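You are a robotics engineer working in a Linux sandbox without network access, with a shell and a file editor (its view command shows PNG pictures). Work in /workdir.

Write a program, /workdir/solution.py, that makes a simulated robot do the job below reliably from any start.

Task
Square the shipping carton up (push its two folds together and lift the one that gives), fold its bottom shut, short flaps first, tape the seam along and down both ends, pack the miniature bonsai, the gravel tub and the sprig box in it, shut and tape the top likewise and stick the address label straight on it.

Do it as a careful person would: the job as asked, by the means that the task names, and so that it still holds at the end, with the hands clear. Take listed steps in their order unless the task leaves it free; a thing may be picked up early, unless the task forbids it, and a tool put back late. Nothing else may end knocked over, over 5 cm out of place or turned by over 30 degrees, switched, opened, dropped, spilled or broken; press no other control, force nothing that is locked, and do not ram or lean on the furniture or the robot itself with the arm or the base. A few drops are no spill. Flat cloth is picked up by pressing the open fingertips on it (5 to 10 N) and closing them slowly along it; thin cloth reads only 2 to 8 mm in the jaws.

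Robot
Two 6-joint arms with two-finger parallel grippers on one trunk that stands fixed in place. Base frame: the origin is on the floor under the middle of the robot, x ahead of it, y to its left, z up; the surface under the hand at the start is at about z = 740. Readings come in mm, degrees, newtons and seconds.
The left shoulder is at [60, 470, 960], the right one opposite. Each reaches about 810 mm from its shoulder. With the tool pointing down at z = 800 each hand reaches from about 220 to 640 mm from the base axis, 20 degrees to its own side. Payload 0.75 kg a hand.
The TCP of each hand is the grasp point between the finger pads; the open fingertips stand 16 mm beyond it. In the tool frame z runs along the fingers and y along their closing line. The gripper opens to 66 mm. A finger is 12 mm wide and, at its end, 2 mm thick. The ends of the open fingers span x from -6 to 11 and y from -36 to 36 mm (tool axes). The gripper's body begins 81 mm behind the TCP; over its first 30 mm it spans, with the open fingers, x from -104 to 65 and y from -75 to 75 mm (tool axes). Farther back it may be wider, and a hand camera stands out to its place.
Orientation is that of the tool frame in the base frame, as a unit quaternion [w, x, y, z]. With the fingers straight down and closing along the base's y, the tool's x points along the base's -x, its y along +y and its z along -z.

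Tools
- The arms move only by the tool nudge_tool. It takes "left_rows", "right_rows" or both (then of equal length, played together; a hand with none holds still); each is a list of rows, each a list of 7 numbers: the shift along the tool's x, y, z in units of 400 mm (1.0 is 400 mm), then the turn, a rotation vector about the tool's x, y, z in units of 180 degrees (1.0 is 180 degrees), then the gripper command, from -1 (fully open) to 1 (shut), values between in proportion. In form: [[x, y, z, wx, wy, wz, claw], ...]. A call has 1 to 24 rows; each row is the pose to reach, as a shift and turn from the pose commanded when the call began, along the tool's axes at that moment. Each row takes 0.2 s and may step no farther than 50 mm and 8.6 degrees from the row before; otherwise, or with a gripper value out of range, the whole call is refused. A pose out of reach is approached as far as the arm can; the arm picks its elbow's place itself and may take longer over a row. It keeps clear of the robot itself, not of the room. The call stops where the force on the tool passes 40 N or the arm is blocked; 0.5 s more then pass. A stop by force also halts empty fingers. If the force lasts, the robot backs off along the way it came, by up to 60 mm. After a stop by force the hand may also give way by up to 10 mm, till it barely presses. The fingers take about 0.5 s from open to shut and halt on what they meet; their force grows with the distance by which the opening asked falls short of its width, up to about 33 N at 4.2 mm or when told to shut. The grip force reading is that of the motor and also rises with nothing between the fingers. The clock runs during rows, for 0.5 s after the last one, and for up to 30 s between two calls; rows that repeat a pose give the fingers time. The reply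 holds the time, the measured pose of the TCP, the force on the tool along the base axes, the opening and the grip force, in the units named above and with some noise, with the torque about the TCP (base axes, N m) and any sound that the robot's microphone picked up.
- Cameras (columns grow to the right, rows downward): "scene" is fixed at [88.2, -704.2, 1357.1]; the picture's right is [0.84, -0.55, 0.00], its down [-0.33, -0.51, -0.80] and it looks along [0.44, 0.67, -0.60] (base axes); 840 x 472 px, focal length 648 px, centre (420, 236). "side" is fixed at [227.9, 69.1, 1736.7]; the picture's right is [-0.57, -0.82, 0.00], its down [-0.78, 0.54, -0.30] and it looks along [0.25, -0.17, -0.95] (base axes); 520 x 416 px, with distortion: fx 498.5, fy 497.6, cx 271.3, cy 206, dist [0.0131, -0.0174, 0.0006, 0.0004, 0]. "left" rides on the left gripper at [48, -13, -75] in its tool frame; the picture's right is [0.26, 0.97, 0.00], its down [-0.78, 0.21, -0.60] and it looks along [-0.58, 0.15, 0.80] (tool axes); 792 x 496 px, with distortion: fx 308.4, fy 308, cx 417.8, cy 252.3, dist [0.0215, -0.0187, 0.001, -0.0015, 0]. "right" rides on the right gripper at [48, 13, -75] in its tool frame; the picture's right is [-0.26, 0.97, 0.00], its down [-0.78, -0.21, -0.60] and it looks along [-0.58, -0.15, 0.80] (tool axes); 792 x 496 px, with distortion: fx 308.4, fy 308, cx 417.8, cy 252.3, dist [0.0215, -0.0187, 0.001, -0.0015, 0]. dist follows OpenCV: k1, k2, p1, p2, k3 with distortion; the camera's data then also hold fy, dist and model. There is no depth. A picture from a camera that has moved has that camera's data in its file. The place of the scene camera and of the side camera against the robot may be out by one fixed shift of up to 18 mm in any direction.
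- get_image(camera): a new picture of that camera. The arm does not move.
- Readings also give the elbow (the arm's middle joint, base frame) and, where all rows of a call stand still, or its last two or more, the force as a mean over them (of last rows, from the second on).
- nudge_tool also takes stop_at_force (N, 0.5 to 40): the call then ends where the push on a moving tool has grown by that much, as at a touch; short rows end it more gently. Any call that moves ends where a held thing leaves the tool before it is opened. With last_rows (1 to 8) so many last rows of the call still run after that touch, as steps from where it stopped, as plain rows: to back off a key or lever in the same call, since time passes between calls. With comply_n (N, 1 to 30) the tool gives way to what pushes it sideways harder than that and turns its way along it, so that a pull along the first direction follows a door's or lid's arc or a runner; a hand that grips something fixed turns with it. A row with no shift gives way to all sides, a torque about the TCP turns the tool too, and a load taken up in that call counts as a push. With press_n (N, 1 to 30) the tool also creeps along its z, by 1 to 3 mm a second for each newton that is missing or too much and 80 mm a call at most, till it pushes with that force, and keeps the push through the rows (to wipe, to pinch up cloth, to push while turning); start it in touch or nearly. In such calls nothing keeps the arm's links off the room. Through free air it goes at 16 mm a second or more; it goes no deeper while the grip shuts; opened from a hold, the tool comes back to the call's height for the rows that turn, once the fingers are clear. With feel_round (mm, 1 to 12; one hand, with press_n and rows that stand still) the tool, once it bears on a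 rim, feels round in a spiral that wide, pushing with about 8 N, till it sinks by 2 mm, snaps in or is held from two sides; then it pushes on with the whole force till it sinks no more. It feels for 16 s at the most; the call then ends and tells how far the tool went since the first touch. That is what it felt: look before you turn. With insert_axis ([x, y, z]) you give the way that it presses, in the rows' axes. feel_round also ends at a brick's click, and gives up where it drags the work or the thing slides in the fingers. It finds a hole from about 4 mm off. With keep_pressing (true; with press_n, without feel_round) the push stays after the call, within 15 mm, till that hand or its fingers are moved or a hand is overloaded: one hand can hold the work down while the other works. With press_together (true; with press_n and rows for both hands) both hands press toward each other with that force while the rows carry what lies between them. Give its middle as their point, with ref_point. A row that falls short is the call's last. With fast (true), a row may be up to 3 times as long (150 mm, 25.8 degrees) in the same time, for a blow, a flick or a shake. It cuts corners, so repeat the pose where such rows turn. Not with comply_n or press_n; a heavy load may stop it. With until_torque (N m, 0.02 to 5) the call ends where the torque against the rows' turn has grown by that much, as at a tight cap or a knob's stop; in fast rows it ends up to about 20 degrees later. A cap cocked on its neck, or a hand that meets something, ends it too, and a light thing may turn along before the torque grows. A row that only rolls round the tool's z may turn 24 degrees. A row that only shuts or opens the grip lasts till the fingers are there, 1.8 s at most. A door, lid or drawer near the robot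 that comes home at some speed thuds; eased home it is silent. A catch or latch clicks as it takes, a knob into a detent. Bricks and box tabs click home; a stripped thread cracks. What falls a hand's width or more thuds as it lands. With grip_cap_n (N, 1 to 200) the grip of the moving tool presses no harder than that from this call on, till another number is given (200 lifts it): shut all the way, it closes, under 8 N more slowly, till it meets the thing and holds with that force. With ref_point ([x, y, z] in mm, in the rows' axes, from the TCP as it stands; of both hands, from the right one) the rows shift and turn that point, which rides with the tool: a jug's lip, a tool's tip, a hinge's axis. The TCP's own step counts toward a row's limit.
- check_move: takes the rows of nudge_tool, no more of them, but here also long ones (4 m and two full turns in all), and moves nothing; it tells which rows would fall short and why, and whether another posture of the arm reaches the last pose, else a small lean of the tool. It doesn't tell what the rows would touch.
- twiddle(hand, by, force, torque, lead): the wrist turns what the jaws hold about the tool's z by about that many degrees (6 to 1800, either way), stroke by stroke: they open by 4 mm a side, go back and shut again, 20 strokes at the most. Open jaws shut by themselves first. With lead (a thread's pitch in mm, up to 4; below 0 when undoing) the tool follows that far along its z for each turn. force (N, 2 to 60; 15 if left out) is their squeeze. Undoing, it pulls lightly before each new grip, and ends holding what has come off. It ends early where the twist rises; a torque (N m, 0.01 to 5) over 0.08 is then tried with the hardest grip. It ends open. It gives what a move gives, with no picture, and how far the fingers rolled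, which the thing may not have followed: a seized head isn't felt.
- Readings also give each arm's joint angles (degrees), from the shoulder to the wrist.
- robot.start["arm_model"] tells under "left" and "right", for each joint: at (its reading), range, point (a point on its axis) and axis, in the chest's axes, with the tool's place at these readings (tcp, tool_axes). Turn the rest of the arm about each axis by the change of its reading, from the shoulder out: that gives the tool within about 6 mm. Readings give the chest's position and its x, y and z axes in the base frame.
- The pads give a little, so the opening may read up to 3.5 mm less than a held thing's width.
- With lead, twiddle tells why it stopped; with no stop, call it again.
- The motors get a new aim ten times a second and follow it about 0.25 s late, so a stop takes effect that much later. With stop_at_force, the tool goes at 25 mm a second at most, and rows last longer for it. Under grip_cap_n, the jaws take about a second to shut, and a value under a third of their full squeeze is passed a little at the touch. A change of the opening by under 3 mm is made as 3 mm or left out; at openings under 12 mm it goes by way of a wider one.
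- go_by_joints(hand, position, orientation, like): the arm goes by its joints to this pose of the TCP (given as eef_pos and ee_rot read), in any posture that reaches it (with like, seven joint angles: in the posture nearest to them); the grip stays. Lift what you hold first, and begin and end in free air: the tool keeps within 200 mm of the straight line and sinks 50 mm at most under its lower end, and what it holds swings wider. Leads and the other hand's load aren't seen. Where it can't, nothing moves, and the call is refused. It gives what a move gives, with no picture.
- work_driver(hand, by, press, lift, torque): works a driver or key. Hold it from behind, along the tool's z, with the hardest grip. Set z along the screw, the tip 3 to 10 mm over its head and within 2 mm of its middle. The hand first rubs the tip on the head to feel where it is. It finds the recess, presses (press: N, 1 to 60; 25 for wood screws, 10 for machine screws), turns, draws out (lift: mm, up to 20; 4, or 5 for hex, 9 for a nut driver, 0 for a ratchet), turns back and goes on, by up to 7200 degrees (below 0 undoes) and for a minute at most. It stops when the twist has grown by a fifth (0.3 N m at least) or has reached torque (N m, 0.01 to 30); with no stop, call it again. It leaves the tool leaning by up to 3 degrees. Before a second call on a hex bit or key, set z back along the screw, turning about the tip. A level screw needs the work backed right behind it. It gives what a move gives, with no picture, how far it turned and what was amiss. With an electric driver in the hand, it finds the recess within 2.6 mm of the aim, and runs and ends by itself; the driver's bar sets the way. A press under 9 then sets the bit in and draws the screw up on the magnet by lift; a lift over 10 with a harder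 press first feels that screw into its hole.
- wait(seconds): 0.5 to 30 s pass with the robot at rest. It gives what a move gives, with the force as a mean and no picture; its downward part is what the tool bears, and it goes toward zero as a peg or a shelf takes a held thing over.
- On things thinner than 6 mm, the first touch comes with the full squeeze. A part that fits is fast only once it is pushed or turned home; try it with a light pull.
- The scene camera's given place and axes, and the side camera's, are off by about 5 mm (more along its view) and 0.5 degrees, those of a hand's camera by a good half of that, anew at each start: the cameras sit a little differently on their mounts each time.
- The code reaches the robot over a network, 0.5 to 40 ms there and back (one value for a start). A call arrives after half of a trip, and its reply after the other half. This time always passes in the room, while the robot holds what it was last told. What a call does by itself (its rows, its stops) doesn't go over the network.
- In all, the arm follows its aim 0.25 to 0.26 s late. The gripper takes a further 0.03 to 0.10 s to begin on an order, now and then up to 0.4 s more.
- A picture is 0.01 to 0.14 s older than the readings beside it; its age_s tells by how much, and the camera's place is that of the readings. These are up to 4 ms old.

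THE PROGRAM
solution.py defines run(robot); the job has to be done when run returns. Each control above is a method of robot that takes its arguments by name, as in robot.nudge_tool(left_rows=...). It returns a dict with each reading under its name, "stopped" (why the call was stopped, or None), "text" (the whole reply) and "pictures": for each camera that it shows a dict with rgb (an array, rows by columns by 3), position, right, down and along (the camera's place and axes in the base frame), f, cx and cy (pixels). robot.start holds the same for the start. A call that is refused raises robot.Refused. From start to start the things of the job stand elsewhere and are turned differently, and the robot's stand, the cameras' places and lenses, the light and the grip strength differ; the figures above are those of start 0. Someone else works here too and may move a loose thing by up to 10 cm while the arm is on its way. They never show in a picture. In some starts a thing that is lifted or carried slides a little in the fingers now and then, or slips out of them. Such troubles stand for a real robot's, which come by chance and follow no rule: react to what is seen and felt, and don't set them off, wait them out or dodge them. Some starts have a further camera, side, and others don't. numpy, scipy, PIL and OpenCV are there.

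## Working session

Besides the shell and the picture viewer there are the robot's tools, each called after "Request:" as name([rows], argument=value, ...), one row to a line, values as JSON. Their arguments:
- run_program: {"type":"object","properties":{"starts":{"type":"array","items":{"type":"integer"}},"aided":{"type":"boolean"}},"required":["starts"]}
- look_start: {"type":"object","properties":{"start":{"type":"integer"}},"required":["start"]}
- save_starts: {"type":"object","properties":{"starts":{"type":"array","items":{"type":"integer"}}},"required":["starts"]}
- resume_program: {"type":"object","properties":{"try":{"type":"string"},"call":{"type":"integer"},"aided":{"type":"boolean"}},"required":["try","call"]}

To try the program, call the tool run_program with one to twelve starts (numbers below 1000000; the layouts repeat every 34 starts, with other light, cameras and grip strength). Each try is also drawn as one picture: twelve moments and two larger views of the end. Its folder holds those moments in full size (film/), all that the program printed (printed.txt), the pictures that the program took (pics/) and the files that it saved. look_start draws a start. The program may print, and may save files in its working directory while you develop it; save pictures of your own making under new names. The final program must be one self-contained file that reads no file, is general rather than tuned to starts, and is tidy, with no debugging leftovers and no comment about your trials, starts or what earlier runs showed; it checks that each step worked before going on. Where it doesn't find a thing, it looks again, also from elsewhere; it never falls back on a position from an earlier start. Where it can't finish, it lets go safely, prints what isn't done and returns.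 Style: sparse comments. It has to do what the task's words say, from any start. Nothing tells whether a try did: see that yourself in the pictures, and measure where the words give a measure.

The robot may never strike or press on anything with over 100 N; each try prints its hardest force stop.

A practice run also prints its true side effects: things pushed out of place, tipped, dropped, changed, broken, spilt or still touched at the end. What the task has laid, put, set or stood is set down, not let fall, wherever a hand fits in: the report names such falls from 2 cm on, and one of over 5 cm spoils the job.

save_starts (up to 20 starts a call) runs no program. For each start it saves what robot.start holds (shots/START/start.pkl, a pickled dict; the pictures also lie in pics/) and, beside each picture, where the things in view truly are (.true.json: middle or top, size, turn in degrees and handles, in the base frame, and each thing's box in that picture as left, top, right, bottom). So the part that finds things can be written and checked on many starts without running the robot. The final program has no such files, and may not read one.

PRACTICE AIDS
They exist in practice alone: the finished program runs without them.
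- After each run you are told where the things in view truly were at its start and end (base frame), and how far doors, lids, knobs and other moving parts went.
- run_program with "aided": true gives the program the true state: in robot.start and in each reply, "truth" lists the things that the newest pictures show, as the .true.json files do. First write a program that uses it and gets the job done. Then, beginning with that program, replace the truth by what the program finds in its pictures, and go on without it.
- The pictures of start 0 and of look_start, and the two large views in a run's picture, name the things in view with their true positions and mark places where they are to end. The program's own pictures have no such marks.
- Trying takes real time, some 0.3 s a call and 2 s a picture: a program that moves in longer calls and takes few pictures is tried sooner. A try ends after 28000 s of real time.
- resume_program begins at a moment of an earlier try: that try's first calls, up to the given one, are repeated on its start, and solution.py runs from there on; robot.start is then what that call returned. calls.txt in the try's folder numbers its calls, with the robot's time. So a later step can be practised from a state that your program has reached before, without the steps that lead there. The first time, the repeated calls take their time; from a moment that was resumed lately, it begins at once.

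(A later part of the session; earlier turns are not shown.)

Request:
run_program(starts=[142,129,132,134,118,110,111,112,113,114,115,116], aided=true)

```text
start 142: the program ran to its end; ended at 1292 s after 1074 calls; force stops 0; side effects: none; picture: runs/123_start142/film.png
truly, at the start (base frame, mm): shipping carton middle [355.0, -157.0, 742.0], turned -102.0 degrees; miniature bonsai middle [377.0, 239.0, 783.0], turned -178.0 degrees; shipping carton inside top [307.0, -147.0, 818.0], turned -102.0 degrees; gravel tub middle [410.0, 136.0, 771.0], turned -123.0 degrees; sprig box middle [400.0, 27.0, 757.0], turned 110.0 degrees; address label middle [513.0, 216.0, 815.0], turned -109.0 degrees; label feeder middle [537.0, 207.0, 777.0], turned -109.0 degrees; shipping carton back wall middle [324.0, -304.0, 751.0], turned to 178.0 degrees (shut 90.0, open 0.0); shipping carton left wall middle [362.0, -123.0, 748.0], turned to 2.0 degrees (shut 90.0, open 0.0); shipping carton left bottom flap middle [274.0, -105.0, 748.0], turned to 0.0 degrees (shut 90.0, open 0.0); shipping carton front top flap middle [447.0, -177.0, 742.0], turned to 0.0 degrees (shut 90.0, open 0.0); shipping carton left top flap middle [450.0, -142.0, 748.0], turned to 0.0 degrees (shut 90.0, open 0.0); shipping carton back top flap middle [416.0, -323.0, 751.0], turned to 0.0 degrees (shut 90.0, open 0.0); shipping carton front bottom flap middle [263.0, -138.0, 742.0], turned to 0.0 degrees (shut 90.0, open 0.0); shipping carton back bottom flap middle [233.0, -285.0, 751.0], turned to 0.0 degrees (shut 90.0, open 0.0); red tape gun middle [468.0, -507.0, 769.0], turned 19.0 degrees
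truly, at the end (base frame, mm): shipping carton middle [440.0, -112.0, 797.0], turned -48.0 degrees; miniature bonsai middle [391.0, -171.0, 786.0], turned -16.0 degrees; shipping carton inside top [383.0, -163.0, 748.0], turned -48.0 degrees; gravel tub middle [437.0, -216.0, 778.0], turned -2.0 degrees; sprig box middle [340.0, -117.0, 765.0], turned 132.0 degrees; address label middle [369.0, -177.0, 855.0], turned -138.0 degrees; shipping carton right top flap middle [432.0, -219.0, 849.0], turned to 89.9 degrees (shut 90.0, open 0.0); shipping carton back top flap middle [355.0, -190.0, 853.0], turned to 90.2 degrees (shut 90.0, open 0.0); shipping carton back wall middle [326.0, -216.0, 797.0], turned to 90.6 degrees (shut 90.0, open 0.0); shipping carton right wall middle [458.0, -247.0, 797.0], turned to 89.4 degrees (shut 90.0, open 0.0); red tape gun middle [471.0, -507.0, 769.0], turned 19.0 degrees; shipping carton front top flap middle [411.0, -138.0, 853.0], turned to 90.2 degrees (shut 90.0, open 0.0); shipping carton left top flap middle [334.0, -109.0, 849.0], turned to 89.9 degrees (shut 90.0, open 0.0); shipping carton back bottom flap middle [355.0, -190.0, 742.0], turned to 90.0 degrees (shut 90.0, open 0.0); label feeder middle [537.0, 207.0, 777.0], turned -109.0 degrees; shipping carton front bottom flap middle [411.0, -138.0, 742.0], turned to 90.0 degrees (shut 90.0, open 0.0)
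truly, parts that move: shipping carton back wall turns from 90 (shut) to 0 (open) degrees: 178 at the start, 46.8 to 178 on the way, 90.6 at the end; shipping carton left wall turns from 90 (shut) to 0 (open) degrees: 2 at the start, 2 to 133.2 on the way, 89.4 at the end; shipping carton left bottom flap turns from 90 (shut) to 0 (open) degrees: 0 at the start, 0 to 141.2 on the way, 89.7 at the end; shipping carton front top flap turns from 90 (shut) to 0 (open) degrees: 0 at the start, -45.3 to 90.3 on the way, 90.2 at the end; shipping carton left top flap turns from 90 (shut) to 0 (open) degrees: 0 at the start, -5.3 to 141.3 on the way, 89.9 at the end; shipping carton back top flap turns from 90 (shut) to 0 (open) degrees: 0 at the start, -44.1 to 90.3 on the way, 90.2 at the end; shipping carton front bottom flap turns from 90 (shut) to 0 (open) degrees: 0 at the start, -3.8 to 90.3 on the way, 90 at the end; shipping carton back bottom flap turns from 90 (shut) to 0 (open) degrees: 0 at the start, -4.8 to 90.3 on the way, 90 at the end

start 129: the program ran to its end; ended at 1292 s after 1102 calls; force stops 0; side effects: none; picture: runs/123_start129/film.png
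truly, at the start (base frame, mm): shipping carton middle [405.0, -197.0, 742.0], turned -90.0 degrees; miniature bonsai middle [561.0, -34.0, 783.0], turned 139.0 degrees; shipping carton inside top [356.0, -197.0, 818.0], turned -90.0 degrees; gravel tub middle [317.0, 118.0, 771.0], turned -7.0 degrees; sprig box middle [378.0, -8.0, 757.0], turned 18.0 degrees; address label middle [496.0, 87.0, 815.0], turned -81.0 degrees; label feeder middle [522.0, 91.0, 777.0], turned -81.0 degrees; shipping carton back wall middle [406.0, -347.0, 751.0], turned to 178.0 degrees (shut 90.0, open 0.0); shipping carton back bottom flap middle [312.0, -347.0, 751.0], turned to 0.0 degrees (shut 90.0, open 0.0); shipping carton right wall middle [406.0, -382.0, 744.0], turned to 2.0 degrees (shut 90.0, open 0.0); shipping carton back top flap middle [499.0, -346.0, 751.0], turned to 0.0 degrees (shut 90.0, open 0.0); shipping carton left bottom flap middle [315.0, -162.0, 748.0], turned to 0.0 degrees (shut 90.0, open 0.0); shipping carton right bottom flap middle [316.0, -382.0, 744.0], turned to -0.0 degrees (shut 90.0, open 0.0); shipping carton left wall middle [405.0, -162.0, 748.0], turned to 2.0 degrees (shut 90.0, open 0.0); shipping carton right top flap middle [496.0, -382.0, 744.0], turned to -0.0 degrees (shut 90.0, open 0.0); shipping carton front bottom flap middle [311.0, -197.0, 742.0], turned to 0.0 degrees (shut 90.0, open 0.0)
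truly, at the end (base frame, mm): miniature bonsai middle [387.0, -182.0, 788.0], turned -21.0 degrees; shipping carton inside top [375.0, -173.0, 748.0], turned -49.0 degrees; gravel tub middle [430.0, -230.0, 778.0], turned 178.0 degrees; sprig box middle [334.0, -124.0, 765.0], turned -51.0 degrees; address label middle [361.0, -189.0, 855.0], turned -140.0 degrees; shipping carton right top flap middle [423.0, -229.0, 849.0], turned to 90.0 degrees (shut 90.0, open 0.0); shipping carton back top flap middle [346.0, -199.0, 853.0], turned to 90.3 degrees (shut 90.0, open 0.0); shipping carton back wall middle [317.0, -224.0, 797.0], turned to 90.6 degrees (shut 90.0, open 0.0); shipping carton right wall middle [448.0, -258.0, 797.0], turned to 89.4 degrees (shut 90.0, open 0.0); shipping carton front top flap middle [404.0, -147.0, 853.0], turned to 90.2 degrees (shut 90.0, open 0.0); shipping carton left top flap middle [327.0, -117.0, 849.0], turned to 90.0 degrees (shut 90.0, open 0.0); red tape gun middle [478.0, -623.0, 769.0], turned 32.0 degrees; shipping carton back bottom flap middle [346.0, -199.0, 742.0], turned to 90.0 degrees (shut 90.0, open 0.0); shipping carton front bottom flap middle [404.0, -147.0, 742.0], turned to 90.0 degrees (shut 90.0, open 0.0); shipping carton left wall middle [302.0, -88.0, 797.0], turned to 89.4 degrees (shut 90.0, open 0.0); shipping carton left bottom flap middle [327.0, -117.0, 745.0], turned to 89.7 degrees (shut 90.0, open 0.0)
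truly, parts that move: shipping carton back wall turns from 90 (shut) to 0 (open) degrees: 178 at the start, 45.7 to 178 on the way, 90.6 at the end; shipping carton back bottom flap turns from 90 (shut) to 0 (open) degrees: 0 at the start, -5 to 90.3 on the way, 90 at the end; shipping carton right wall turns from 90 (shut) to 0 (open) degrees: 2 at the start, 2 to 134.3 on the way, 89.4 at the end; shipping carton back top flap turns from 90 (shut) to 0 (open) degrees: 0 at the start, -44.8 to 90.3 on the way, 90.3 at the end; shipping carton left bottom flap turns from 90 (shut) to 0 (open) degrees: 0 at the start, 0 to 141.3 on the way, 89.7 at the end; shipping carton right bottom flap turns from 90 (shut) to 0 (open) degrees: -0 at the start, -0.1 to 140.8 on the way, 89.7 at the end; shipping carton left wall turns from 90 (shut) to 0 (open) degrees: 2 at the start, 2 to 134.3 on the way, 89.4 at the end; shipping carton right top flap turns from 90 (shut) to 0 (open) degrees: -0 at the start, -0 to 104.2 on the way, 90 at the end

start 132: the program ran to its end; ended at 1357 s after 1134 calls; force stops 0; side effects: none; picture: runs/123_start132/film.png
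truly, at the start (base frame, mm): shipping carton middle [472.0, -110.0, 742.0], turned -62.0 degrees; miniature bonsai middle [386.0, 195.0, 783.0], turned -148.0 degrees; shipping carton inside top [428.0, -133.0, 818.0], turned -62.0 degrees; gravel tub middle [453.0, 99.0, 771.0], turned -15.0 degrees; sprig box middle [310.0, -11.0, 757.0], turned -109.0 degrees; address label middle [574.0, 124.0, 815.0], turned -118.0 degrees; shipping carton left bottom flap middle [376.0, -121.0, 748.0], turned to 0.0 degrees (shut 90.0, open 0.0); shipping carton front bottom flap middle [389.0, -154.0, 742.0], turned to 0.0 degrees (shut 90.0, open 0.0); shipping carton left wall middle [455.0, -79.0, 748.0], turned to 2.0 degrees (shut 90.0, open 0.0); shipping carton back bottom flap middle [460.0, -286.0, 751.0], turned to 0.0 degrees (shut 90.0, open 0.0); shipping carton left top flap middle [534.0, -36.0, 748.0], turned to 0.0 degrees (shut 90.0, open 0.0); shipping carton back wall middle [543.0, -242.0, 751.0], turned to 178.0 degrees (shut 90.0, open 0.0); shipping carton right bottom flap middle [480.0, -315.0, 744.0], turned to -0.0 degrees (shut 90.0, open 0.0); shipping carton front top flap middle [554.0, -65.0, 742.0], turned to 0.0 degrees (shut 90.0, open 0.0); label feeder middle [597.0, 112.0, 777.0], turned -118.0 degrees; shipping carton back top flap middle [625.0, -197.0, 751.0], turned to 0.0 degrees (shut 90.0, open 0.0)
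truly, at the end (base frame, mm): shipping carton middle [433.0, -117.0, 797.0], turned -50.0 degrees; gravel tub middle [426.0, -228.0, 778.0], turned 80.0 degrees; sprig box middle [336.0, -120.0, 765.0], turned 128.0 degrees; address label middle [354.0, -180.0, 855.0], turned -140.0 degrees; shipping carton right top flap middle [422.0, -224.0, 849.0], turned to 90.0 degrees (shut 90.0, open 0.0); shipping carton back top flap middle [345.0, -192.0, 853.0], turned to 90.3 degrees (shut 90.0, open 0.0); shipping carton back wall middle [316.0, -217.0, 797.0], turned to 90.6 degrees (shut 90.0, open 0.0); shipping carton right wall middle [446.0, -253.0, 797.0], turned to 89.4 degrees (shut 90.0, open 0.0); shipping carton front top flap middle [404.0, -142.0, 853.0], turned to 90.2 degrees (shut 90.0, open 0.0); shipping carton left top flap middle [327.0, -111.0, 849.0], turned to 90.0 degrees (shut 90.0, open 0.0); red tape gun middle [523.0, -567.0, 769.0], turned 32.0 degrees; shipping carton back bottom flap middle [345.0, -192.0, 742.0], turned to 90.0 degrees (shut 90.0, open 0.0); shipping carton front bottom flap middle [404.0, -142.0, 742.0], turned to 90.0 degrees (shut 90.0, open 0.0); shipping carton left wall middle [303.0, -82.0, 797.0], turned to 89.4 degrees (shut 90.0, open 0.0); shipping carton left bottom flap middle [327.0, -111.0, 745.0], turned to 89.7 degrees (shut 90.0, open 0.0)
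truly, parts that move: shipping carton left bottom flap turns from 90 (shut) to 0 (open) degrees: 0 at the start, -0.9 to 141.3 on the way, 89.7 at the end; shipping carton front bottom flap turns from 90 (shut) to 0 (open) degrees: 0 at the start, -4 to 90.3 on the way, 90 at the end; shipping carton left wall turns from 90 (shut) to 0 (open) degrees: 2 at the start, 2 to 134.6 on the way, 89.4 at the end; shipping carton back bottom flap turns from 90 (shut) to 0 (open) degrees: 0 at the start, -6.4 to 90.3 on the way, 90 at the end; shipping carton left top flap turns from 90 (shut) to 0 (open) degrees: 0 at the start, 0 to 141.2 on the way, 90 at the end; shipping carton back wall turns from 90 (shut) to 0 (open) degrees: 178 at the start, 45.4 to 178 on the way, 90.6 at the end; shipping carton right bottom flap turns from 90 (shut) to 0 (open) degrees: -0 at the start, -0 to 141.6 on the way, 89.7 at the end; shipping carton front top flap turns from 90 (shut) to 0 (open) degrees: 0 at the start, -45.8 to 90.3 on the way, 90.2 at the end

start 134: the program ran to its end; ended at 1252 s after 1081 calls; force stops 0; side effects: none; picture: runs/123_start134/film.png
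truly, at the start (base frame, mm): shipping carton middle [544.0, -192.0, 742.0], turned -82.0 degrees; miniature bonsai middle [324.0, -3.0, 783.0], turned -133.0 degrees; shipping carton inside top [494.0, -199.0, 818.0], turned -82.0 degrees; gravel tub middle [474.0, 196.0, 771.0], turned -79.0 degrees; sprig box middle [419.0, 4.0, 757.0], turned 110.0 degrees; address label middle [578.0, 81.0, 815.0], turned -74.0 degrees; shipping carton front bottom flap middle [451.0, -205.0, 742.0], turned to 0.0 degrees (shut 90.0, open 0.0); shipping carton left bottom flap middle [450.0, -169.0, 748.0], turned to 0.0 degrees (shut 90.0, open 0.0); shipping carton back bottom flap middle [471.0, -353.0, 751.0], turned to 0.0 degrees (shut 90.0, open 0.0); shipping carton left wall middle [539.0, -157.0, 748.0], turned to 2.0 degrees (shut 90.0, open 0.0); shipping carton back wall middle [564.0, -340.0, 751.0], turned to 178.0 degrees (shut 90.0, open 0.0); label feeder middle [603.0, 89.0, 777.0], turned -74.0 degrees; shipping carton left top flap middle [628.0, -145.0, 748.0], turned to 0.0 degrees (shut 90.0, open 0.0); shipping carton front top flap middle [637.0, -179.0, 742.0], turned to 0.0 degrees (shut 90.0, open 0.0); shipping carton back top flap middle [657.0, -328.0, 751.0], turned to 0.0 degrees (shut 90.0, open 0.0)
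truly, at the end (base frame, mm): shipping carton middle [439.0, -125.0, 797.0], turned -49.0 degrees; miniature bonsai middle [393.0, -188.0, 788.0], turned 66.0 degrees; shipping carton inside top [381.0, -176.0, 748.0], turned -49.0 degrees; gravel tub middle [432.0, -235.0, 778.0], turned 83.0 degrees; sprig box middle [342.0, -130.0, 765.0], turned -50.0 degrees; address label middle [363.0, -184.0, 855.0], turned -139.0 degrees; shipping carton right top flap middle [430.0, -232.0, 849.0], turned to 89.9 degrees (shut 90.0, open 0.0); shipping carton back top flap middle [353.0, -202.0, 853.0], turned to 90.2 degrees (shut 90.0, open 0.0); shipping carton back wall middle [324.0, -228.0, 797.0], turned to 90.8 degrees (shut 90.0, open 0.0); shipping carton right wall middle [455.0, -260.0, 797.0], turned to 89.2 degrees (shut 90.0, open 0.0); shipping carton front top flap middle [410.0, -150.0, 853.0], turned to 90.2 degrees (shut 90.0, open 0.0); shipping carton left top flap middle [333.0, -121.0, 849.0], turned to 89.9 degrees (shut 90.0, open 0.0); red tape gun middle [501.0, -595.0, 769.0], turned 34.0 degrees; shipping carton back bottom flap middle [353.0, -202.0, 742.0], turned to 90.0 degrees (shut 90.0, open 0.0); shipping carton front bottom flap middle [410.0, -150.0, 742.0], turned to 90.0 degrees (shut 90.0, open 0.0); shipping carton left wall middle [308.0, -92.0, 797.0], turned to 89.2 degrees (shut 90.0, open 0.0)
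truly, parts that move: shipping carton front bottom flap turns from 90 (shut) to 0 (open) degrees: 0 at the start, -4.9 to 90.3 on the way, 90 at the end; shipping carton left bottom flap turns from 90 (shut) to 0 (open) degrees: 0 at the start, 0 to 140.9 on the way, 89.7 at the end; shipping carton back bottom flap turns from 90 (shut) to 0 (open) degrees: 0 at the start, -5.8 to 90.3 on the way, 90 at the end; shipping carton left wall turns from 90 (shut) to 0 (open) degrees: 2 at the start, 2 to 134.3 on the way, 89.2 at the end; shipping carton back wall turns from 90 (shut) to 0 (open) degrees: 178 at the start, 45.7 to 178 on the way, 90.8 at the end; shipping carton left top flap turns from 90 (shut) to 0 (open) degrees: 0 at the start, 0 to 141.3 on the way, 89.9 at the end; shipping carton front top flap turns from 90 (shut) to 0 (open) degrees: 0 at the start, -44.8 to 90.3 on the way, 90.2 at the end; shipping carton back top flap turns from 90 (shut) to 0 (open) degrees: 0 at the start, -45.2 to 90.3 on the way, 90.2 at the end

start 118: the program ran to its end; ended at 1207 s after 1060 calls; force stops 0; side effects: none; picture: runs/123_start118/film.png
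truly, at the start (base frame, mm): shipping carton middle [483.0, -194.0, 742.0], turned -93.0 degrees; miniature bonsai middle [435.0, 8.0, 783.0], turned -175.0 degrees; shipping carton inside top [434.0, -192.0, 818.0], turned -93.0 degrees; gravel tub middle [527.0, 232.0, 771.0], turned -67.0 degrees; sprig box middle [350.0, 42.0, 757.0], turned 79.0 degrees; address label middle [572.0, 60.0, 815.0], turned -103.0 degrees; shipping carton left bottom flap middle [395.0, -155.0, 748.0], turned to 0.0 degrees (shut 90.0, open 0.0); shipping carton front bottom flap middle [389.0, -190.0, 742.0], turned to 0.0 degrees (shut 90.0, open 0.0); shipping carton back bottom flap middle [382.0, -340.0, 751.0], turned to 0.0 degrees (shut 90.0, open 0.0); shipping carton left wall middle [485.0, -159.0, 748.0], turned to 2.0 degrees (shut 90.0, open 0.0); shipping carton back wall middle [476.0, -344.0, 751.0], turned to 178.0 degrees (shut 90.0, open 0.0); shipping carton left top flap middle [575.0, -164.0, 748.0], turned to 0.0 degrees (shut 90.0, open 0.0); shipping carton front top flap middle [577.0, -199.0, 742.0], turned to 0.0 degrees (shut 90.0, open 0.0); shipping carton back top flap middle [570.0, -349.0, 751.0], turned to 0.0 degrees (shut 90.0, open 0.0); label feeder middle [597.0, 54.0, 777.0], turned -103.0 degrees
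truly, at the end (base frame, mm): shipping carton middle [446.0, -117.0, 797.0], turned -50.0 degrees; miniature bonsai middle [399.0, -176.0, 788.0], turned 15.0 degrees; shipping carton inside top [388.0, -167.0, 748.0], turned -50.0 degrees; gravel tub middle [439.0, -229.0, 778.0], turned 30.0 degrees; sprig box middle [347.0, -122.0, 765.0], turned 128.0 degrees; address label middle [369.0, -182.0, 855.0], turned -140.0 degrees; shipping carton right top flap middle [436.0, -224.0, 849.0], turned to 89.9 degrees (shut 90.0, open 0.0); shipping carton back top flap middle [359.0, -193.0, 853.0], turned to 90.3 degrees (shut 90.0, open 0.0); shipping carton back wall middle [330.0, -218.0, 797.0], turned to 90.6 degrees (shut 90.0, open 0.0); shipping carton right wall middle [461.0, -253.0, 797.0], turned to 89.4 degrees (shut 90.0, open 0.0); shipping carton front top flap middle [417.0, -142.0, 853.0], turned to 90.2 degrees (shut 90.0, open 0.0); shipping carton left top flap middle [341.0, -112.0, 849.0], turned to 89.9 degrees (shut 90.0, open 0.0); shipping carton back bottom flap middle [359.0, -193.0, 742.0], turned to 90.0 degrees (shut 90.0, open 0.0); red tape gun middle [583.0, -553.0, 769.0], turned 19.0 degrees; shipping carton front bottom flap middle [417.0, -142.0, 742.0], turned to 90.0 degrees (shut 90.0, open 0.0); shipping carton left wall middle [316.0, -83.0, 797.0], turned to 89.4 degrees (shut 90.0, open 0.0)
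truly, parts that move: shipping carton left bottom flap turns from 90 (shut) to 0 (open) degrees: 0 at the start, 0 to 141 on the way, 89.7 at the end; shipping carton front bottom flap turns from 90 (shut) to 0 (open) degrees: 0 at the start, -3.1 to 90.3 on the way, 90 at the end; shipping carton back bottom flap turns from 90 (shut) to 0 (open) degrees: 0 at the start, -4.5 to 90.3 on the way, 90 at the end; shipping carton left wall turns from 90 (shut) to 0 (open) degrees: 2 at the start, 2 to 133.5 on the way, 89.4 at the end; shipping carton back wall turns from 90 (shut) to 0 (open) degrees: 178 at the start, 46.5 to 178 on the way, 90.6 at the end; shipping carton left top flap turns from 90 (shut) to 0 (open) degrees: 0 at the start, 0 to 141 on the way, 89.9 at the end; shipping carton front top flap turns from 90 (shut) to 0 (open) degrees: 0 at the start, -45 to 90.3 on the way, 90.2 at the end; shipping carton back top flap turns from 90 (shut) to 0 (open) degrees: 0 at the start, -44.8 to 90.3 on the way, 90.3 at the end

start 110: the program ran to its end; ended at 1854 s after 1563 calls; force stops 0; side effects: none; picture: runs/123_start110/film.png
truly, at the start (base frame, mm): shipping carton middle [420.0, -168.0, 742.0], turned -91.0 degrees; miniature bonsai middle [497.0, 26.0, 783.0], turned -38.0 degrees; shipping carton inside top [371.0, -167.0, 818.0], turned -91.0 degrees; gravel tub middle [311.0, -4.0, 771.0], turned -116.0 degrees; sprig box middle [422.0, 232.0, 757.0], turned 98.0 degrees; address label middle [531.0, 196.0, 815.0], turned -62.0 degrees; shipping carton left bottom flap middle [331.0, -131.0, 748.0], turned to 0.0 degrees (shut 90.0, open 0.0); shipping carton front bottom flap middle [327.0, -166.0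, 742.0], turned to 0.0 degrees (shut 90.0, open 0.0); shipping carton left wall middle [421.0, -132.0, 748.0], turned to 2.0 degrees (shut 90.0, open 0.0); shipping carton back bottom flap middle [325.0, -316.0, 751.0], turned to 0.0 degrees (shut 90.0, open 0.0); label feeder middle [554.0, 208.0, 777.0], turned -62.0 degrees; shipping carton left top flap middle [511.0, -134.0, 748.0], turned to 0.0 degrees (shut 90.0, open 0.0); shipping carton back wall middle [419.0, -317.0, 751.0], turned to 178.0 degrees (shut 90.0, open 0.0); shipping carton front top flap middle [514.0, -169.0, 742.0], turned to 0.0 degrees (shut 90.0, open 0.0); shipping carton back top flap middle [512.0, -319.0, 751.0], turned to 0.0 degrees (shut 90.0, open 0.0)
truly, at the end (base frame, mm): shipping carton middle [442.0, -124.0, 797.0], turned -49.0 degrees; miniature bonsai middle [392.0, -183.0, 788.0], turned 149.0 degrees; shipping carton inside top [384.0, -175.0, 748.0], turned -49.0 degrees; gravel tub middle [438.0, -234.0, 778.0], turned 69.0 degrees; sprig box middle [342.0, -131.0, 765.0], turned 129.0 degrees; address label middle [366.0, -186.0, 855.0], turned -139.0 degrees; shipping carton back top flap middle [356.0, -201.0, 853.0], turned to 90.3 degrees (shut 90.0, open 0.0); shipping carton right top flap middle [433.0, -230.0, 849.0], turned to 90.0 degrees (shut 90.0, open 0.0); shipping carton back wall middle [327.0, -226.0, 797.0], turned to 90.5 degrees (shut 90.0, open 0.0); shipping carton right wall middle [459.0, -259.0, 797.0], turned to 89.5 degrees (shut 90.0, open 0.0); shipping carton front top flap middle [413.0, -149.0, 853.0], turned to 90.2 degrees (shut 90.0, open 0.0); shipping carton left top flap middle [336.0, -120.0, 849.0], turned to 90.0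 degrees (shut 90.0, open 0.0); shipping carton back bottom flap middle [356.0, -201.0, 742.0], turned to 90.0 degrees (shut 90.0, open 0.0); shipping carton left wall middle [310.0, -91.0, 797.0], turned to 89.5 degrees (shut 90.0, open 0.0); shipping carton front bottom flap middle [413.0, -149.0, 742.0], turned to 90.0 degrees (shut 90.0, open 0.0); label feeder middle [554.0, 208.0, 777.0], turned -62.0 degrees
truly, parts that move: shipping carton left bottom flap turns from 90 (shut) to 0 (open) degrees: 0 at the start, 0 to 141 on the way, 89.7 at the end; shipping carton front bottom flap turns from 90 (shut) to 0 (open) degrees: 0 at the start, -1.9 to 90.3 on the way, 90 at the end; shipping carton left wall turns from 90 (shut) to 0 (open) degrees: 2 at the start, 2 to 134.2 on the way, 89.5 at the end; shipping carton back bottom flap turns from 90 (shut) to 0 (open) degrees: 0 at the start, -6.3 to 90.3 on the way, 90 at the end; shipping carton left top flap turns from 90 (shut) to 0 (open) degrees: 0 at the start, 0 to 141 on the way, 90 at the end; shipping carton back wall turns from 90 (shut) to 0 (open) degrees: 178 at the start, 45.8 to 178 on the way, 90.5 at the end; shipping carton front top flap turns from 90 (shut) to 0 (open) degrees: 0 at the start, -45.3 to 90.3 on the way, 90.2 at the end; shipping carton back top flap turns from 90 (shut) to 0 (open) degrees: 0 at the start, -44.7 to 90.3 on the way, 90.3 at the end

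start 111: the program ran to its end; ended at 1281 s after 1109 calls; force stops 0; side effects: none; picture: runs/123_start111/film.png
truly, at the start (base frame, mm): shipping carton middle [361.0, -144.0, 742.0], turned -88.0 degrees; miniature bonsai middle [442.0, 59.0, 783.0], turned 154.0 degrees; shipping carton inside top [311.0, -145.0, 818.0], turned -88.0 degrees; gravel tub middle [336.0, 252.0, 771.0], turned -30.0 degrees; sprig box middle [340.0, 126.0, 757.0], turned -158.0 degrees; address label middle [506.0, 202.0, 815.0], turned -100.0 degrees; label feeder middle [531.0, 197.0, 777.0], turned -100.0 degrees; shipping carton left wall middle [360.0, -109.0, 748.0], turned to 2.0 degrees (shut 90.0, open 0.0); shipping carton left bottom flap middle [270.0, -112.0, 748.0], turned to 0.0 degrees (shut 90.0, open 0.0); shipping carton front bottom flap middle [267.0, -147.0, 742.0], turned to 0.0 degrees (shut 90.0, open 0.0); shipping carton left top flap middle [450.0, -105.0, 748.0], turned to 0.0 degrees (shut 90.0, open 0.0); shipping carton front top flap middle [455.0, -140.0, 742.0], turned to 0.0 degrees (shut 90.0, open 0.0); shipping carton back wall middle [366.0, -293.0, 751.0], turned to 178.0 degrees (shut 90.0, open 0.0); shipping carton back bottom flap middle [273.0, -297.0, 751.0], turned to 0.0 degrees (shut 90.0, open 0.0); shipping carton back top flap middle [460.0, -290.0, 751.0], turned to 0.0 degrees (shut 90.0, open 0.0); shipping carton right wall middle [368.0, -329.0, 744.0], turned to 2.0 degrees (shut 90.0, open 0.0)
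truly, at the end (base frame, mm): shipping carton middle [431.0, -107.0, 797.0], turned -49.0 degrees; miniature bonsai middle [387.0, -171.0, 788.0], turned -17.0 degrees; gravel tub middle [430.0, -216.0, 778.0], turned 142.0 degrees; sprig box middle [331.0, -111.0, 765.0], turned 130.0 degrees; address label middle [355.0, -171.0, 855.0], turned -139.0 degrees; shipping carton right top flap middle [423.0, -214.0, 849.0], turned to 90.0 degrees (shut 90.0, open 0.0); shipping carton back top flap middle [346.0, -184.0, 853.0], turned to 90.3 degrees (shut 90.0, open 0.0); shipping carton back wall middle [317.0, -210.0, 797.0], turned to 90.5 degrees (shut 90.0, open 0.0); shipping carton right wall middle [448.0, -242.0, 797.0], turned to 89.5 degrees (shut 90.0, open 0.0); red tape gun middle [515.0, -497.0, 769.0], turned 8.0 degrees; shipping carton front top flap middle [403.0, -132.0, 853.0], turned to 90.2 degrees (shut 90.0, open 0.0); shipping carton left top flap middle [326.0, -103.0, 849.0], turned to 90.0 degrees (shut 90.0, open 0.0); shipping carton back bottom flap middle [346.0, -184.0, 742.0], turned to 90.0 degrees (shut 90.0, open 0.0); label feeder middle [531.0, 197.0, 777.0], turned -100.0 degrees; shipping carton front bottom flap middle [403.0, -132.0, 742.0], turned to 90.0 degrees (shut 90.0, open 0.0); shipping carton left wall middle [300.0, -75.0, 797.0], turned to 89.5 degrees (shut 90.0, open 0.0)
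truly, parts that move: shipping carton left wall turns from 90 (shut) to 0 (open) degrees: 2 at the start, 2 to 135 on the way, 89.5 at the end; shipping carton left bottom flap turns from 90 (shut) to 0 (open) degrees: 0 at the start, 0 to 140.8 on the way, 89.7 at the end; shipping carton front bottom flap turns from 90 (shut) to 0 (open) degrees: 0 at the start, -4.5 to 90.3 on the way, 90 at the end; shipping carton left top flap turns from 90 (shut) to 0 (open) degrees: 0 at the start, 0 to 141 on the way, 90 at the end; shipping carton front top flap turns from 90 (shut) to 0 (open) degrees: 0 at the start, -44.5 to 90.3 on the way, 90.2 at the end; shipping carton back wall turns from 90 (shut) to 0 (open) degrees: 178 at the start, 45 to 178 on the way, 90.5 at the end; shipping carton back bottom flap turns from 90 (shut) to 0 (open) degrees: 0 at the start, -5.7 to 90.3 on the way, 90 at the end; shipping carton back top flap turns from 90 (shut) to 0 (open) degrees: 0 at the start, -45.2 to 90.3 on the way, 90.3 at the end

start 112: the program ran to its end; ended at 1320 s after 1136 calls; force stops 0; side effects: none; picture: runs/123_start112/film.png
truly, at the start (base frame, mm): shipping carton middle [461.0, -112.0, 742.0], turned -60.0 degrees; miniature bonsai middle [484.0, 84.0, 783.0], turned 89.0 degrees; shipping carton inside top [418.0, -136.0, 818.0], turned -60.0 degrees; gravel tub middle [493.0, 175.0, 771.0], turned 119.0 degrees; sprig box middle [388.0, 175.0, 757.0], turned -105.0 degrees; address label middle [647.0, 114.0, 815.0], turned -65.0 degrees; shipping carton left bottom flap middle [366.0, -126.0, 748.0], turned to 0.0 degrees (shut 90.0, open 0.0); shipping carton front bottom flap middle [380.0, -158.0,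 742.0], turned to 0.0 degrees (shut 90.0, open 0.0); shipping carton left wall middle [444.0, -81.0, 748.0], turned to 2.0 degrees (shut 90.0, open 0.0); shipping carton left top flap middle [522.0, -37.0, 748.0], turned to 0.0 degrees (shut 90.0, open 0.0); shipping carton back bottom flap middle [454.0, -289.0, 751.0], turned to 0.0 degrees (shut 90.0, open 0.0); shipping carton front top flap middle [543.0, -66.0, 742.0], turned to 0.0 degrees (shut 90.0, open 0.0); shipping carton back wall middle [535.0, -242.0, 751.0], turned to 178.0 degrees (shut 90.0, open 0.0); shipping carton right bottom flap middle [474.0, -317.0, 744.0], turned to -0.0 degrees (shut 90.0, open 0.0); shipping carton right wall middle [553.0, -273.0, 744.0], turned to 2.0 degrees (shut 90.0, open 0.0); shipping carton back top flap middle [617.0, -196.0, 751.0], turned to 0.0 degrees (shut 90.0, open 0.0)
truly, at the end (base frame, mm): shipping carton middle [440.0, -119.0, 797.0], turned -48.0 degrees; miniature bonsai middle [391.0, -179.0, 788.0], turned -87.0 degrees; shipping carton inside top [383.0, -170.0, 748.0], turned -48.0 degrees; gravel tub middle [434.0, -227.0, 778.0], turned -115.0 degrees; sprig box middle [340.0, -123.0, 765.0], turned 131.0 degrees; address label middle [369.0, -186.0, 855.0], turned -137.0 degrees; shipping carton right top flap middle [432.0, -226.0, 849.0], turned to 90.0 degrees (shut 90.0, open 0.0); shipping carton back top flap middle [355.0, -197.0, 853.0], turned to 90.3 degrees (shut 90.0, open 0.0); shipping carton back wall middle [327.0, -222.0, 797.0], turned to 90.7 degrees (shut 90.0, open 0.0); shipping carton right wall middle [458.0, -254.0, 797.0], turned to 89.3 degrees (shut 90.0, open 0.0); shipping carton front top flap middle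 [412.0, -144.0, 853.0], turned to 90.2 degrees (shut 90.0, open 0.0); shipping carton left top flap middle [334.0, -116.0, 849.0], turned to 90.0 degrees (shut 90.0, open 0.0); red tape gun middle [545.0, -497.0, 769.0], turned 5.0 degrees; shipping carton back bottom flap middle [355.0, -197.0, 742.0], turned to 90.0 degrees (shut 90.0, open 0.0); shipping carton front bottom flap middle [412.0, -144.0, 742.0], turned to 90.0 degrees (shut 90.0, open 0.0); shipping carton left wall middle [309.0, -87.0, 797.0], turned to 89.3 degrees (shut 90.0, open 0.0)
truly, parts that move: shipping carton left bottom flap turns from 90 (shut) to 0 (open) degrees: 0 at the start, 0 to 140.8 on the way, 89.7 at the end; shipping carton front bottom flap turns from 90 (shut) to 0 (open) degrees: 0 at the start, -1.4 to 90.3 on the way, 90 at the end; shipping carton left wall turns from 90 (shut) to 0 (open) degrees: 2 at the start, 2 to 134.5 on the way, 89.3 at the end; shipping carton left top flap turns from 90 (shut) to 0 (open) degrees: 0 at the start, 0 to 141.2 on the way, 90 at the end; shipping carton back bottom flap turns from 90 (shut) to 0 (open) degrees: 0 at the start, -6.2 to 90.3 on the way, 90 at the end; shipping carton front top flap turns from 90 (shut) to 0 (open) degrees: 0 at the start, -44.1 to 90.3 on the way, 90.2 at the end; shipping carton back wall turns from 90 (shut) to 0 (open) degrees: 178 at the start, 45.5 to 178 on the way, 90.7 at the end; shipping carton right bottom flap turns from 90 (shut) to 0 (open) degrees: -0 at the start, -0 to 121 on the way, 89.7 at the end

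start 113: the program ran to its end; ended at 1322 s after 1123 calls; force stops 0; side effects: none; picture: runs/123_start113/film.png
truly, at the start (base frame, mm): shipping carton middle [500.0, -5.0, 742.0], turned -90.0 degrees; miniature bonsai middle [369.0, 172.0, 783.0], turned -42.0 degrees; shipping carton inside top [450.0, -5.0, 818.0], turned -90.0 degrees; gravel tub middle [516.0, 314.0, 771.0], turned -155.0 degrees; sprig box middle [372.0, 273.0, 757.0], turned 162.0 degrees; address label middle [605.0, 270.0, 815.0], turned -90.0 degrees; shipping carton back bottom flap middle [406.0, -155.0, 751.0], turned to 0.0 degrees (shut 90.0, open 0.0); shipping carton front bottom flap middle [406.0, -5.0, 742.0], turned to 0.0 degrees (shut 90.0, open 0.0); shipping carton left bottom flap middle [410.0, 30.0, 748.0], turned to 0.0 degrees (shut 90.0, open 0.0); shipping carton back wall middle [500.0, -155.0, 751.0], turned to 178.0 degrees (shut 90.0, open 0.0); shipping carton left wall middle [500.0, 30.0, 748.0], turned to 2.0 degrees (shut 90.0, open 0.0); label feeder middle [631.0, 270.0, 777.0], turned -90.0 degrees; shipping carton back top flap middle [594.0, -155.0, 751.0], turned to 0.0 degrees (shut 90.0, open 0.0); shipping carton front top flap middle [594.0, -5.0, 742.0], turned to 0.0 degrees (shut 90.0, open 0.0); shipping carton left top flap middle [590.0, 30.0, 748.0], turned to 0.0 degrees (shut 90.0, open 0.0); red tape gun middle [514.0, -406.0, 769.0], turned 10.0 degrees
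truly, at the end (base frame, mm): shipping carton middle [434.0, -112.0, 797.0], turned -47.0 degrees; miniature bonsai middle [389.0, -175.0, 788.0], turned 126.0 degrees; shipping carton inside top [378.0, -165.0, 748.0], turned -47.0 degrees; gravel tub middle [433.0, -225.0, 778.0], turned -142.0 degrees; sprig box middle [335.0, -119.0, 765.0], turned 133.0 degrees; address label middle [362.0, -180.0, 855.0], turned -137.0 degrees; shipping carton right top flap middle [429.0, -219.0, 849.0], turned to 90.0 degrees (shut 90.0, open 0.0); shipping carton back top flap middle [351.0, -192.0, 853.0], turned to 90.3 degrees (shut 90.0, open 0.0); shipping carton back wall middle [323.0, -218.0, 797.0], turned to 90.6 degrees (shut 90.0, open 0.0); shipping carton right wall middle [455.0, -247.0, 797.0], turned to 89.4 degrees (shut 90.0, open 0.0); red tape gun middle [518.0, -406.0, 769.0], turned 10.0 degrees; shipping carton front top flap middle [407.0, -138.0, 853.0], turned to 90.2 degrees (shut 90.0, open 0.0); shipping carton left top flap middle [329.0, -111.0, 849.0], turned to 90.0 degrees (shut 90.0, open 0.0); shipping carton back bottom flap middle [351.0, -192.0, 742.0], turned to 90.0 degrees (shut 90.0, open 0.0); shipping carton left wall middle [302.0, -84.0, 797.0], turned to 89.4 degrees (shut 90.0, open 0.0); shipping carton front bottom flap middle [407.0, -138.0, 742.0], turned to 90.0 degrees (shut 90.0, open 0.0)
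truly, parts that move: shipping carton back bottom flap turns from 90 (shut) to 0 (open) degrees: 0 at the start, -4.2 to 90.3 on the way, 90 at the end; shipping carton front bottom flap turns from 90 (shut) to 0 (open) degrees: 0 at the start, -5 to 90.3 on the way, 90 at the end; shipping carton left bottom flap turns from 90 (shut) to 0 (open) degrees: 0 at the start, 0 to 140.9 on the way, 89.7 at the end; shipping carton back wall turns from 90 (shut) to 0 (open) degrees: 178 at the start, 46 to 178 on the way, 90.6 at the end; shipping carton left wall turns from 90 (shut) to 0 (open) degrees: 2 at the start, 2 to 134 on the way, 89.4 at the end; shipping carton back top flap turns from 90 (shut) to 0 (open) degrees: 0 at the start, -45.4 to 90.3 on the way, 90.3 at the end; shipping carton front top flap turns from 90 (shut) to 0 (open) degrees: 0 at the start, -45.4 to 90.3 on the way, 90.2 at the end; shipping carton left top flap turns from 90 (shut) to 0 (open) degrees: 0 at the start, -4.6 to 141.3 on the way, 90 at the end

start 114: the program ran to its end; ended at 1410 s after 1145 calls; force stops 0; side effects: none; picture: runs/123_start114/film.png
truly, at the start (base frame, mm): shipping carton middle [382.0, -193.0, 742.0], turned -58.0 degrees; miniature bonsai middle [443.0, 36.0, 783.0], turned -106.0 degrees; shipping carton inside top [340.0, -219.0, 818.0], turned -58.0 degrees; gravel tub middle [455.0, 122.0, 771.0], turned -158.0 degrees; sprig box middle [337.0, 117.0, 757.0], turned -10.0 degrees; address label middle [597.0, 152.0, 815.0], turned -120.0 degrees; shipping carton left top flap middle [440.0, -116.0, 748.0], turned to 0.0 degrees (shut 90.0, open 0.0); shipping carton left wall middle [364.0, -163.0, 748.0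], turned to 2.0 degrees (shut 90.0, open 0.0); shipping carton front top flap middle [462.0, -144.0, 742.0], turned to 0.0 degrees (shut 90.0, open 0.0); shipping carton left bottom flap middle [287.0, -211.0, 748.0], turned to 0.0 degrees (shut 90.0, open 0.0); label feeder middle [620.0, 139.0, 777.0], turned -120.0 degrees; shipping carton front bottom flap middle [302.0, -243.0, 742.0], turned to 0.0 degrees (shut 90.0, open 0.0); shipping carton back bottom flap middle [381.0, -370.0, 751.0], turned to 0.0 degrees (shut 90.0, open 0.0); shipping carton back wall middle [461.0, -321.0, 751.0], turned to 178.0 degrees (shut 90.0, open 0.0); shipping carton right bottom flap middle [403.0, -398.0, 744.0], turned to -0.0 degrees (shut 90.0, open 0.0); shipping carton back top flap middle [541.0, -271.0, 751.0], turned to 0.0 degrees (shut 90.0, open 0.0)
truly, at the end (base frame, mm): miniature bonsai middle [389.0, -166.0, 788.0], turned 80.0 degrees; shipping carton inside top [380.0, -160.0, 748.0], turned -47.0 degrees; gravel tub middle [435.0, -220.0, 778.0], turned -5.0 degrees; sprig box middle [337.0, -115.0, 765.0], turned -51.0 degrees; address label middle [363.0, -177.0, 855.0], turned -138.0 degrees; shipping carton right top flap middle [430.0, -214.0, 849.0], turned to 89.9 degrees (shut 90.0, open 0.0); shipping carton back top flap middle [351.0, -186.0, 853.0], turned to 90.3 degrees (shut 90.0, open 0.0); shipping carton back wall middle [323.0, -212.0, 797.0], turned to 90.3 degrees (shut 90.0, open 0.0); shipping carton right wall middle [455.0, -242.0, 797.0], turned to 89.7 degrees (shut 90.0, open 0.0); red tape gun middle [475.0, -534.0, 769.0], turned 25.0 degrees; shipping carton front top flap middle [408.0, -133.0, 853.0], turned to 90.2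 degrees (shut 90.0, open 0.0); shipping carton left top flap middle [330.0, -106.0, 849.0], turned to 90.0 degrees (shut 90.0, open 0.0); shipping carton back bottom flap middle [351.0, -186.0, 742.0], turned to 90.0 degrees (shut 90.0, open 0.0); shipping carton front bottom flap middle [408.0, -133.0, 742.0], turned to 90.0 degrees (shut 90.0, open 0.0); shipping carton left wall middle [304.0, -78.0, 797.0], turned to 89.7 degrees (shut 90.0, open 0.0); shipping carton left bottom flap middle [330.0, -106.0, 745.0], turned to 89.7 degrees (shut 90.0, open 0.0)
truly, parts that move: shipping carton left top flap turns from 90 (shut) to 0 (open) degrees: 0 at the start, 0 to 141 on the way, 90 at the end; shipping carton left wall turns from 90 (shut) to 0 (open) degrees: 2 at the start, 2 to 134.9 on the way, 89.7 at the end; shipping carton front top flap turns from 90 (shut) to 0 (open) degrees: 0 at the start, -45.1 to 90.3 on the way, 90.2 at the end; shipping carton left bottom flap turns from 90 (shut) to 0 (open) degrees: 0 at the start, 0 to 140.9 on the way, 89.7 at the end; shipping carton front bottom flap turns from 90 (shut) to 0 (open) degrees: 0 at the start, -1.4 to 90.3 on the way, 90 at the end; shipping carton back bottom flap turns from 90 (shut) to 0 (open) degrees: 0 at the start, -6.1 to 90.3 on the way, 90 at the end; shipping carton back wall turns from 90 (shut) to 0 (open) degrees: 178 at the start, 45.1 to 178 on the way, 90.3 at the end; shipping carton right bottom flap turns from 90 (shut) to 0 (open) degrees: -0 at the start, -0.1 to 118.8 on the way, 89.7 at the end

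start 115: the program ran to its end; ended at 1284 s after 1092 calls; force stops 0; side effects: none; picture: runs/123_start115/film.png
truly, at the start (base frame, mm): shipping carton middle [502.0, -24.0, 742.0], turned -97.0 degrees; miniature bonsai middle [481.0, 183.0, 783.0], turned -5.0 degrees; shipping carton inside top [453.0, -19.0, 818.0], turned -97.0 degrees; gravel tub middle [566.0, 172.0, 771.0], turned -169.0 degrees; sprig box middle [383.0, 285.0, 757.0], turned 50.0 degrees; address label middle [536.0, 313.0, 815.0], turned -61.0 degrees; label feeder middle [559.0, 326.0, 777.0], turned -61.0 degrees; shipping carton back bottom flap middle [391.0, -162.0, 751.0], turned to 0.0 degrees (shut 90.0, open 0.0); shipping carton front bottom flap middle [409.0, -13.0, 742.0], turned to 0.0 degrees (shut 90.0, open 0.0); shipping carton left bottom flap middle [417.0, 21.0, 748.0], turned to 0.0 degrees (shut 90.0, open 0.0); shipping carton back wall middle [485.0, -173.0, 751.0], turned to 178.0 degrees (shut 90.0, open 0.0); shipping carton left wall middle [506.0, 11.0, 748.0], turned to 2.0 degrees (shut 90.0, open 0.0); shipping carton back top flap middle [578.0, -184.0, 751.0], turned to 0.0 degrees (shut 90.0, open 0.0); shipping carton front top flap middle [595.0, -35.0, 742.0], turned to 0.0 degrees (shut 90.0, open 0.0); shipping carton left top flap middle [595.0, 0.0, 748.0], turned to 0.0 degrees (shut 90.0, open 0.0)
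truly, at the end (base frame, mm): shipping carton middle [437.0, -116.0, 797.0], turned -48.0 degrees; miniature bonsai middle [393.0, -179.0, 788.0], turned 156.0 degrees; shipping carton inside top [381.0, -167.0, 748.0], turned -48.0 degrees; gravel tub middle [434.0, -222.0, 778.0], turned -68.0 degrees; sprig box middle [336.0, -125.0, 765.0], turned -49.0 degrees; address label middle [361.0, -181.0, 855.0], turned -138.0 degrees; shipping carton right top flap middle [430.0, -222.0, 849.0], turned to 90.0 degrees (shut 90.0, open 0.0); shipping carton back top flap middle [353.0, -194.0, 853.0], turned to 90.3 degrees (shut 90.0, open 0.0); shipping carton back wall middle [325.0, -220.0, 797.0], turned to 90.6 degrees (shut 90.0, open 0.0); shipping carton right wall middle [456.0, -250.0, 797.0], turned to 89.4 degrees (shut 90.0, open 0.0); shipping carton front top flap middle [409.0, -141.0, 853.0], turned to 90.2 degrees (shut 90.0, open 0.0); shipping carton left top flap middle [332.0, -113.0, 849.0], turned to 90.0 degrees (shut 90.0, open 0.0); label feeder middle [559.0, 326.0, 777.0], turned -61.0 degrees; shipping carton back bottom flap middle [353.0, -194.0, 742.0], turned to 90.0 degrees (shut 90.0, open 0.0); red tape gun middle [592.0, -405.0, 769.0], turned -1.0 degrees; shipping carton left wall middle [306.0, -85.0, 797.0], turned to 89.4 degrees (shut 90.0, open 0.0)
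truly, parts that move: shipping carton back bottom flap turns from 90 (shut) to 0 (open) degrees: 0 at the start, -4.6 to 90.3 on the way, 90 at the end; shipping carton front bottom flap turns from 90 (shut) to 0 (open) degrees: 0 at the start, -3.4 to 90.3 on the way, 90 at the end; shipping carton left bottom flap turns from 90 (shut) to 0 (open) degrees: 0 at the start, 0 to 141.3 on the way, 89.7 at the end; shipping carton back wall turns from 90 (shut) to 0 (open) degrees: 178 at the start, 45.5 to 178 on the way, 90.6 at the end; shipping carton left wall turns from 90 (shut) to 0 (open) degrees: 2 at the start, 2 to 134.5 on the way, 89.4 at the end; shipping carton back top flap turns from 90 (shut) to 0 (open) degrees: 0 at the start, -45.5 to 90.3 on the way, 90.3 at the end; shipping carton front top flap turns from 90 (shut) to 0 (open) degrees: 0 at the start, -46 to 90.3 on the way, 90.2 at the end; shipping carton left top flap turns from 90 (shut) to 0 (open) degrees: 0 at the start, -3.1 to 141 on the way, 90 at the end

start 116: the program ran to its end; ended at 1252 s after 1070 calls; force stops 0; side effects: none; picture: runs/123_start116/film.png
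truly, at the start (base frame, mm): shipping carton middle [476.0, -144.0, 742.0], turned -72.0 degrees; miniature bonsai middle [618.0, -74.0, 783.0], turned 147.0 degrees; shipping carton inside top [429.0, -160.0, 818.0], turned -72.0 degrees; gravel tub middle [438.0, 86.0, 771.0], turned 43.0 degrees; sprig box middle [326.0, 23.0, 757.0], turned -81.0 degrees; address label middle [595.0, 84.0, 815.0], turned -74.0 degrees; shipping carton left bottom flap middle [380.0, -139.0, 748.0], turned to 0.0 degrees (shut 90.0, open 0.0); shipping carton front bottom flap middle [387.0, -174.0, 742.0], turned to 0.0 degrees (shut 90.0, open 0.0); shipping carton left wall middle [465.0, -111.0, 748.0], turned to 2.0 degrees (shut 90.0, open 0.0); label feeder middle [620.0, 91.0, 777.0], turned -74.0 degrees; shipping carton back bottom flap middle [434.0, -316.0, 751.0], turned to 0.0 degrees (shut 90.0, open 0.0); shipping carton left top flap middle [550.0, -82.0, 748.0], turned to 0.0 degrees (shut 90.0, open 0.0); shipping carton right bottom flap middle [449.0, -348.0, 744.0], turned to -0.0 degrees (shut 90.0, open 0.0); shipping carton back wall middle [523.0, -286.0, 751.0], turned to 178.0 degrees (shut 90.0, open 0.0); shipping carton front top flap middle [565.0, -114.0, 742.0], turned to 0.0 degrees (shut 90.0, open 0.0); shipping carton right wall middle [534.0, -320.0, 744.0], turned to 2.0 degrees (shut 90.0, open 0.0)
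truly, at the end (base frame, mm): shipping carton middle [416.0, -126.0, 797.0], turned -50.0 degrees; miniature bonsai middle [369.0, -186.0, 788.0], turned -19.0 degrees; gravel tub middle [411.0, -231.0, 778.0], turned -147.0 degrees; sprig box middle [320.0, -129.0, 765.0], turned -51.0 degrees; address label middle [339.0, -188.0, 855.0], turned -141.0 degrees; shipping carton right top flap middle [404.0, -233.0, 849.0], turned to 89.9 degrees (shut 90.0, open 0.0); shipping carton back top flap middle [328.0, -201.0, 853.0], turned to 89.9 degrees (shut 90.0, open 0.0); shipping carton right wall middle [429.0, -262.0, 797.0], turned to 89.4 degrees (shut 90.0, open 0.0); shipping carton back wall middle [299.0, -225.0, 797.0], turned to 90.6 degrees (shut 90.0, open 0.0); shipping carton front top flap middle [387.0, -150.0, 853.0], turned to 90.2 degrees (shut 90.0, open 0.0); red tape gun middle [488.0, -571.0, 769.0], turned 25.0 degrees; shipping carton left top flap middle [310.0, -119.0, 849.0], turned to 89.9 degrees (shut 90.0, open 0.0); shipping carton back bottom flap middle [328.0, -201.0, 742.0], turned to 90.0 degrees (shut 90.0, open 0.0); shipping carton front bottom flap middle [387.0, -150.0, 742.0], turned to 90.0 degrees (shut 90.0, open 0.0); shipping carton left wall middle [286.0, -90.0, 797.0], turned to 89.4 degrees (shut 90.0, open 0.0); shipping carton left bottom flap middle [310.0, -119.0, 745.0], turned to 89.7 degrees (shut 90.0, open 0.0)
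truly, parts that move: shipping carton left bottom flap turns from 90 (shut) to 0 (open) degrees: 0 at the start, 0 to 141.2 on the way, 89.7 at the end; shipping carton front bottom flap turns from 90 (shut) to 0 (open) degrees: 0 at the start, -3.2 to 90.3 on the way, 90 at the end; shipping carton left wall turns from 90 (shut) to 0 (open) degrees: 2 at the start, 2 to 133.2 on the way, 89.4 at the end; shipping carton back bottom flap turns from 90 (shut) to 0 (open) degrees: 0 at the start, -6.3 to 90.3 on the way, 90 at the end; shipping carton left top flap turns from 90 (shut) to 0 (open) degrees: 0 at the start, 0 to 141.4 on the way, 89.9 at the end; shipping carton right bottom flap turns from 90 (shut) to 0 (open) degrees: -0 at the start, -1.9 to 141.1 on the way, 89.7 at the end; shipping carton back wall turns from 90 (shut) to 0 (open) degrees: 178 at the start, 46.8 to 178 on the way, 90.6 at the end; shipping carton front top flap turns from 90 (shut) to 0 (open) degrees: 0 at the start, -46 to 90.3 on the way, 90.2 at the end
```

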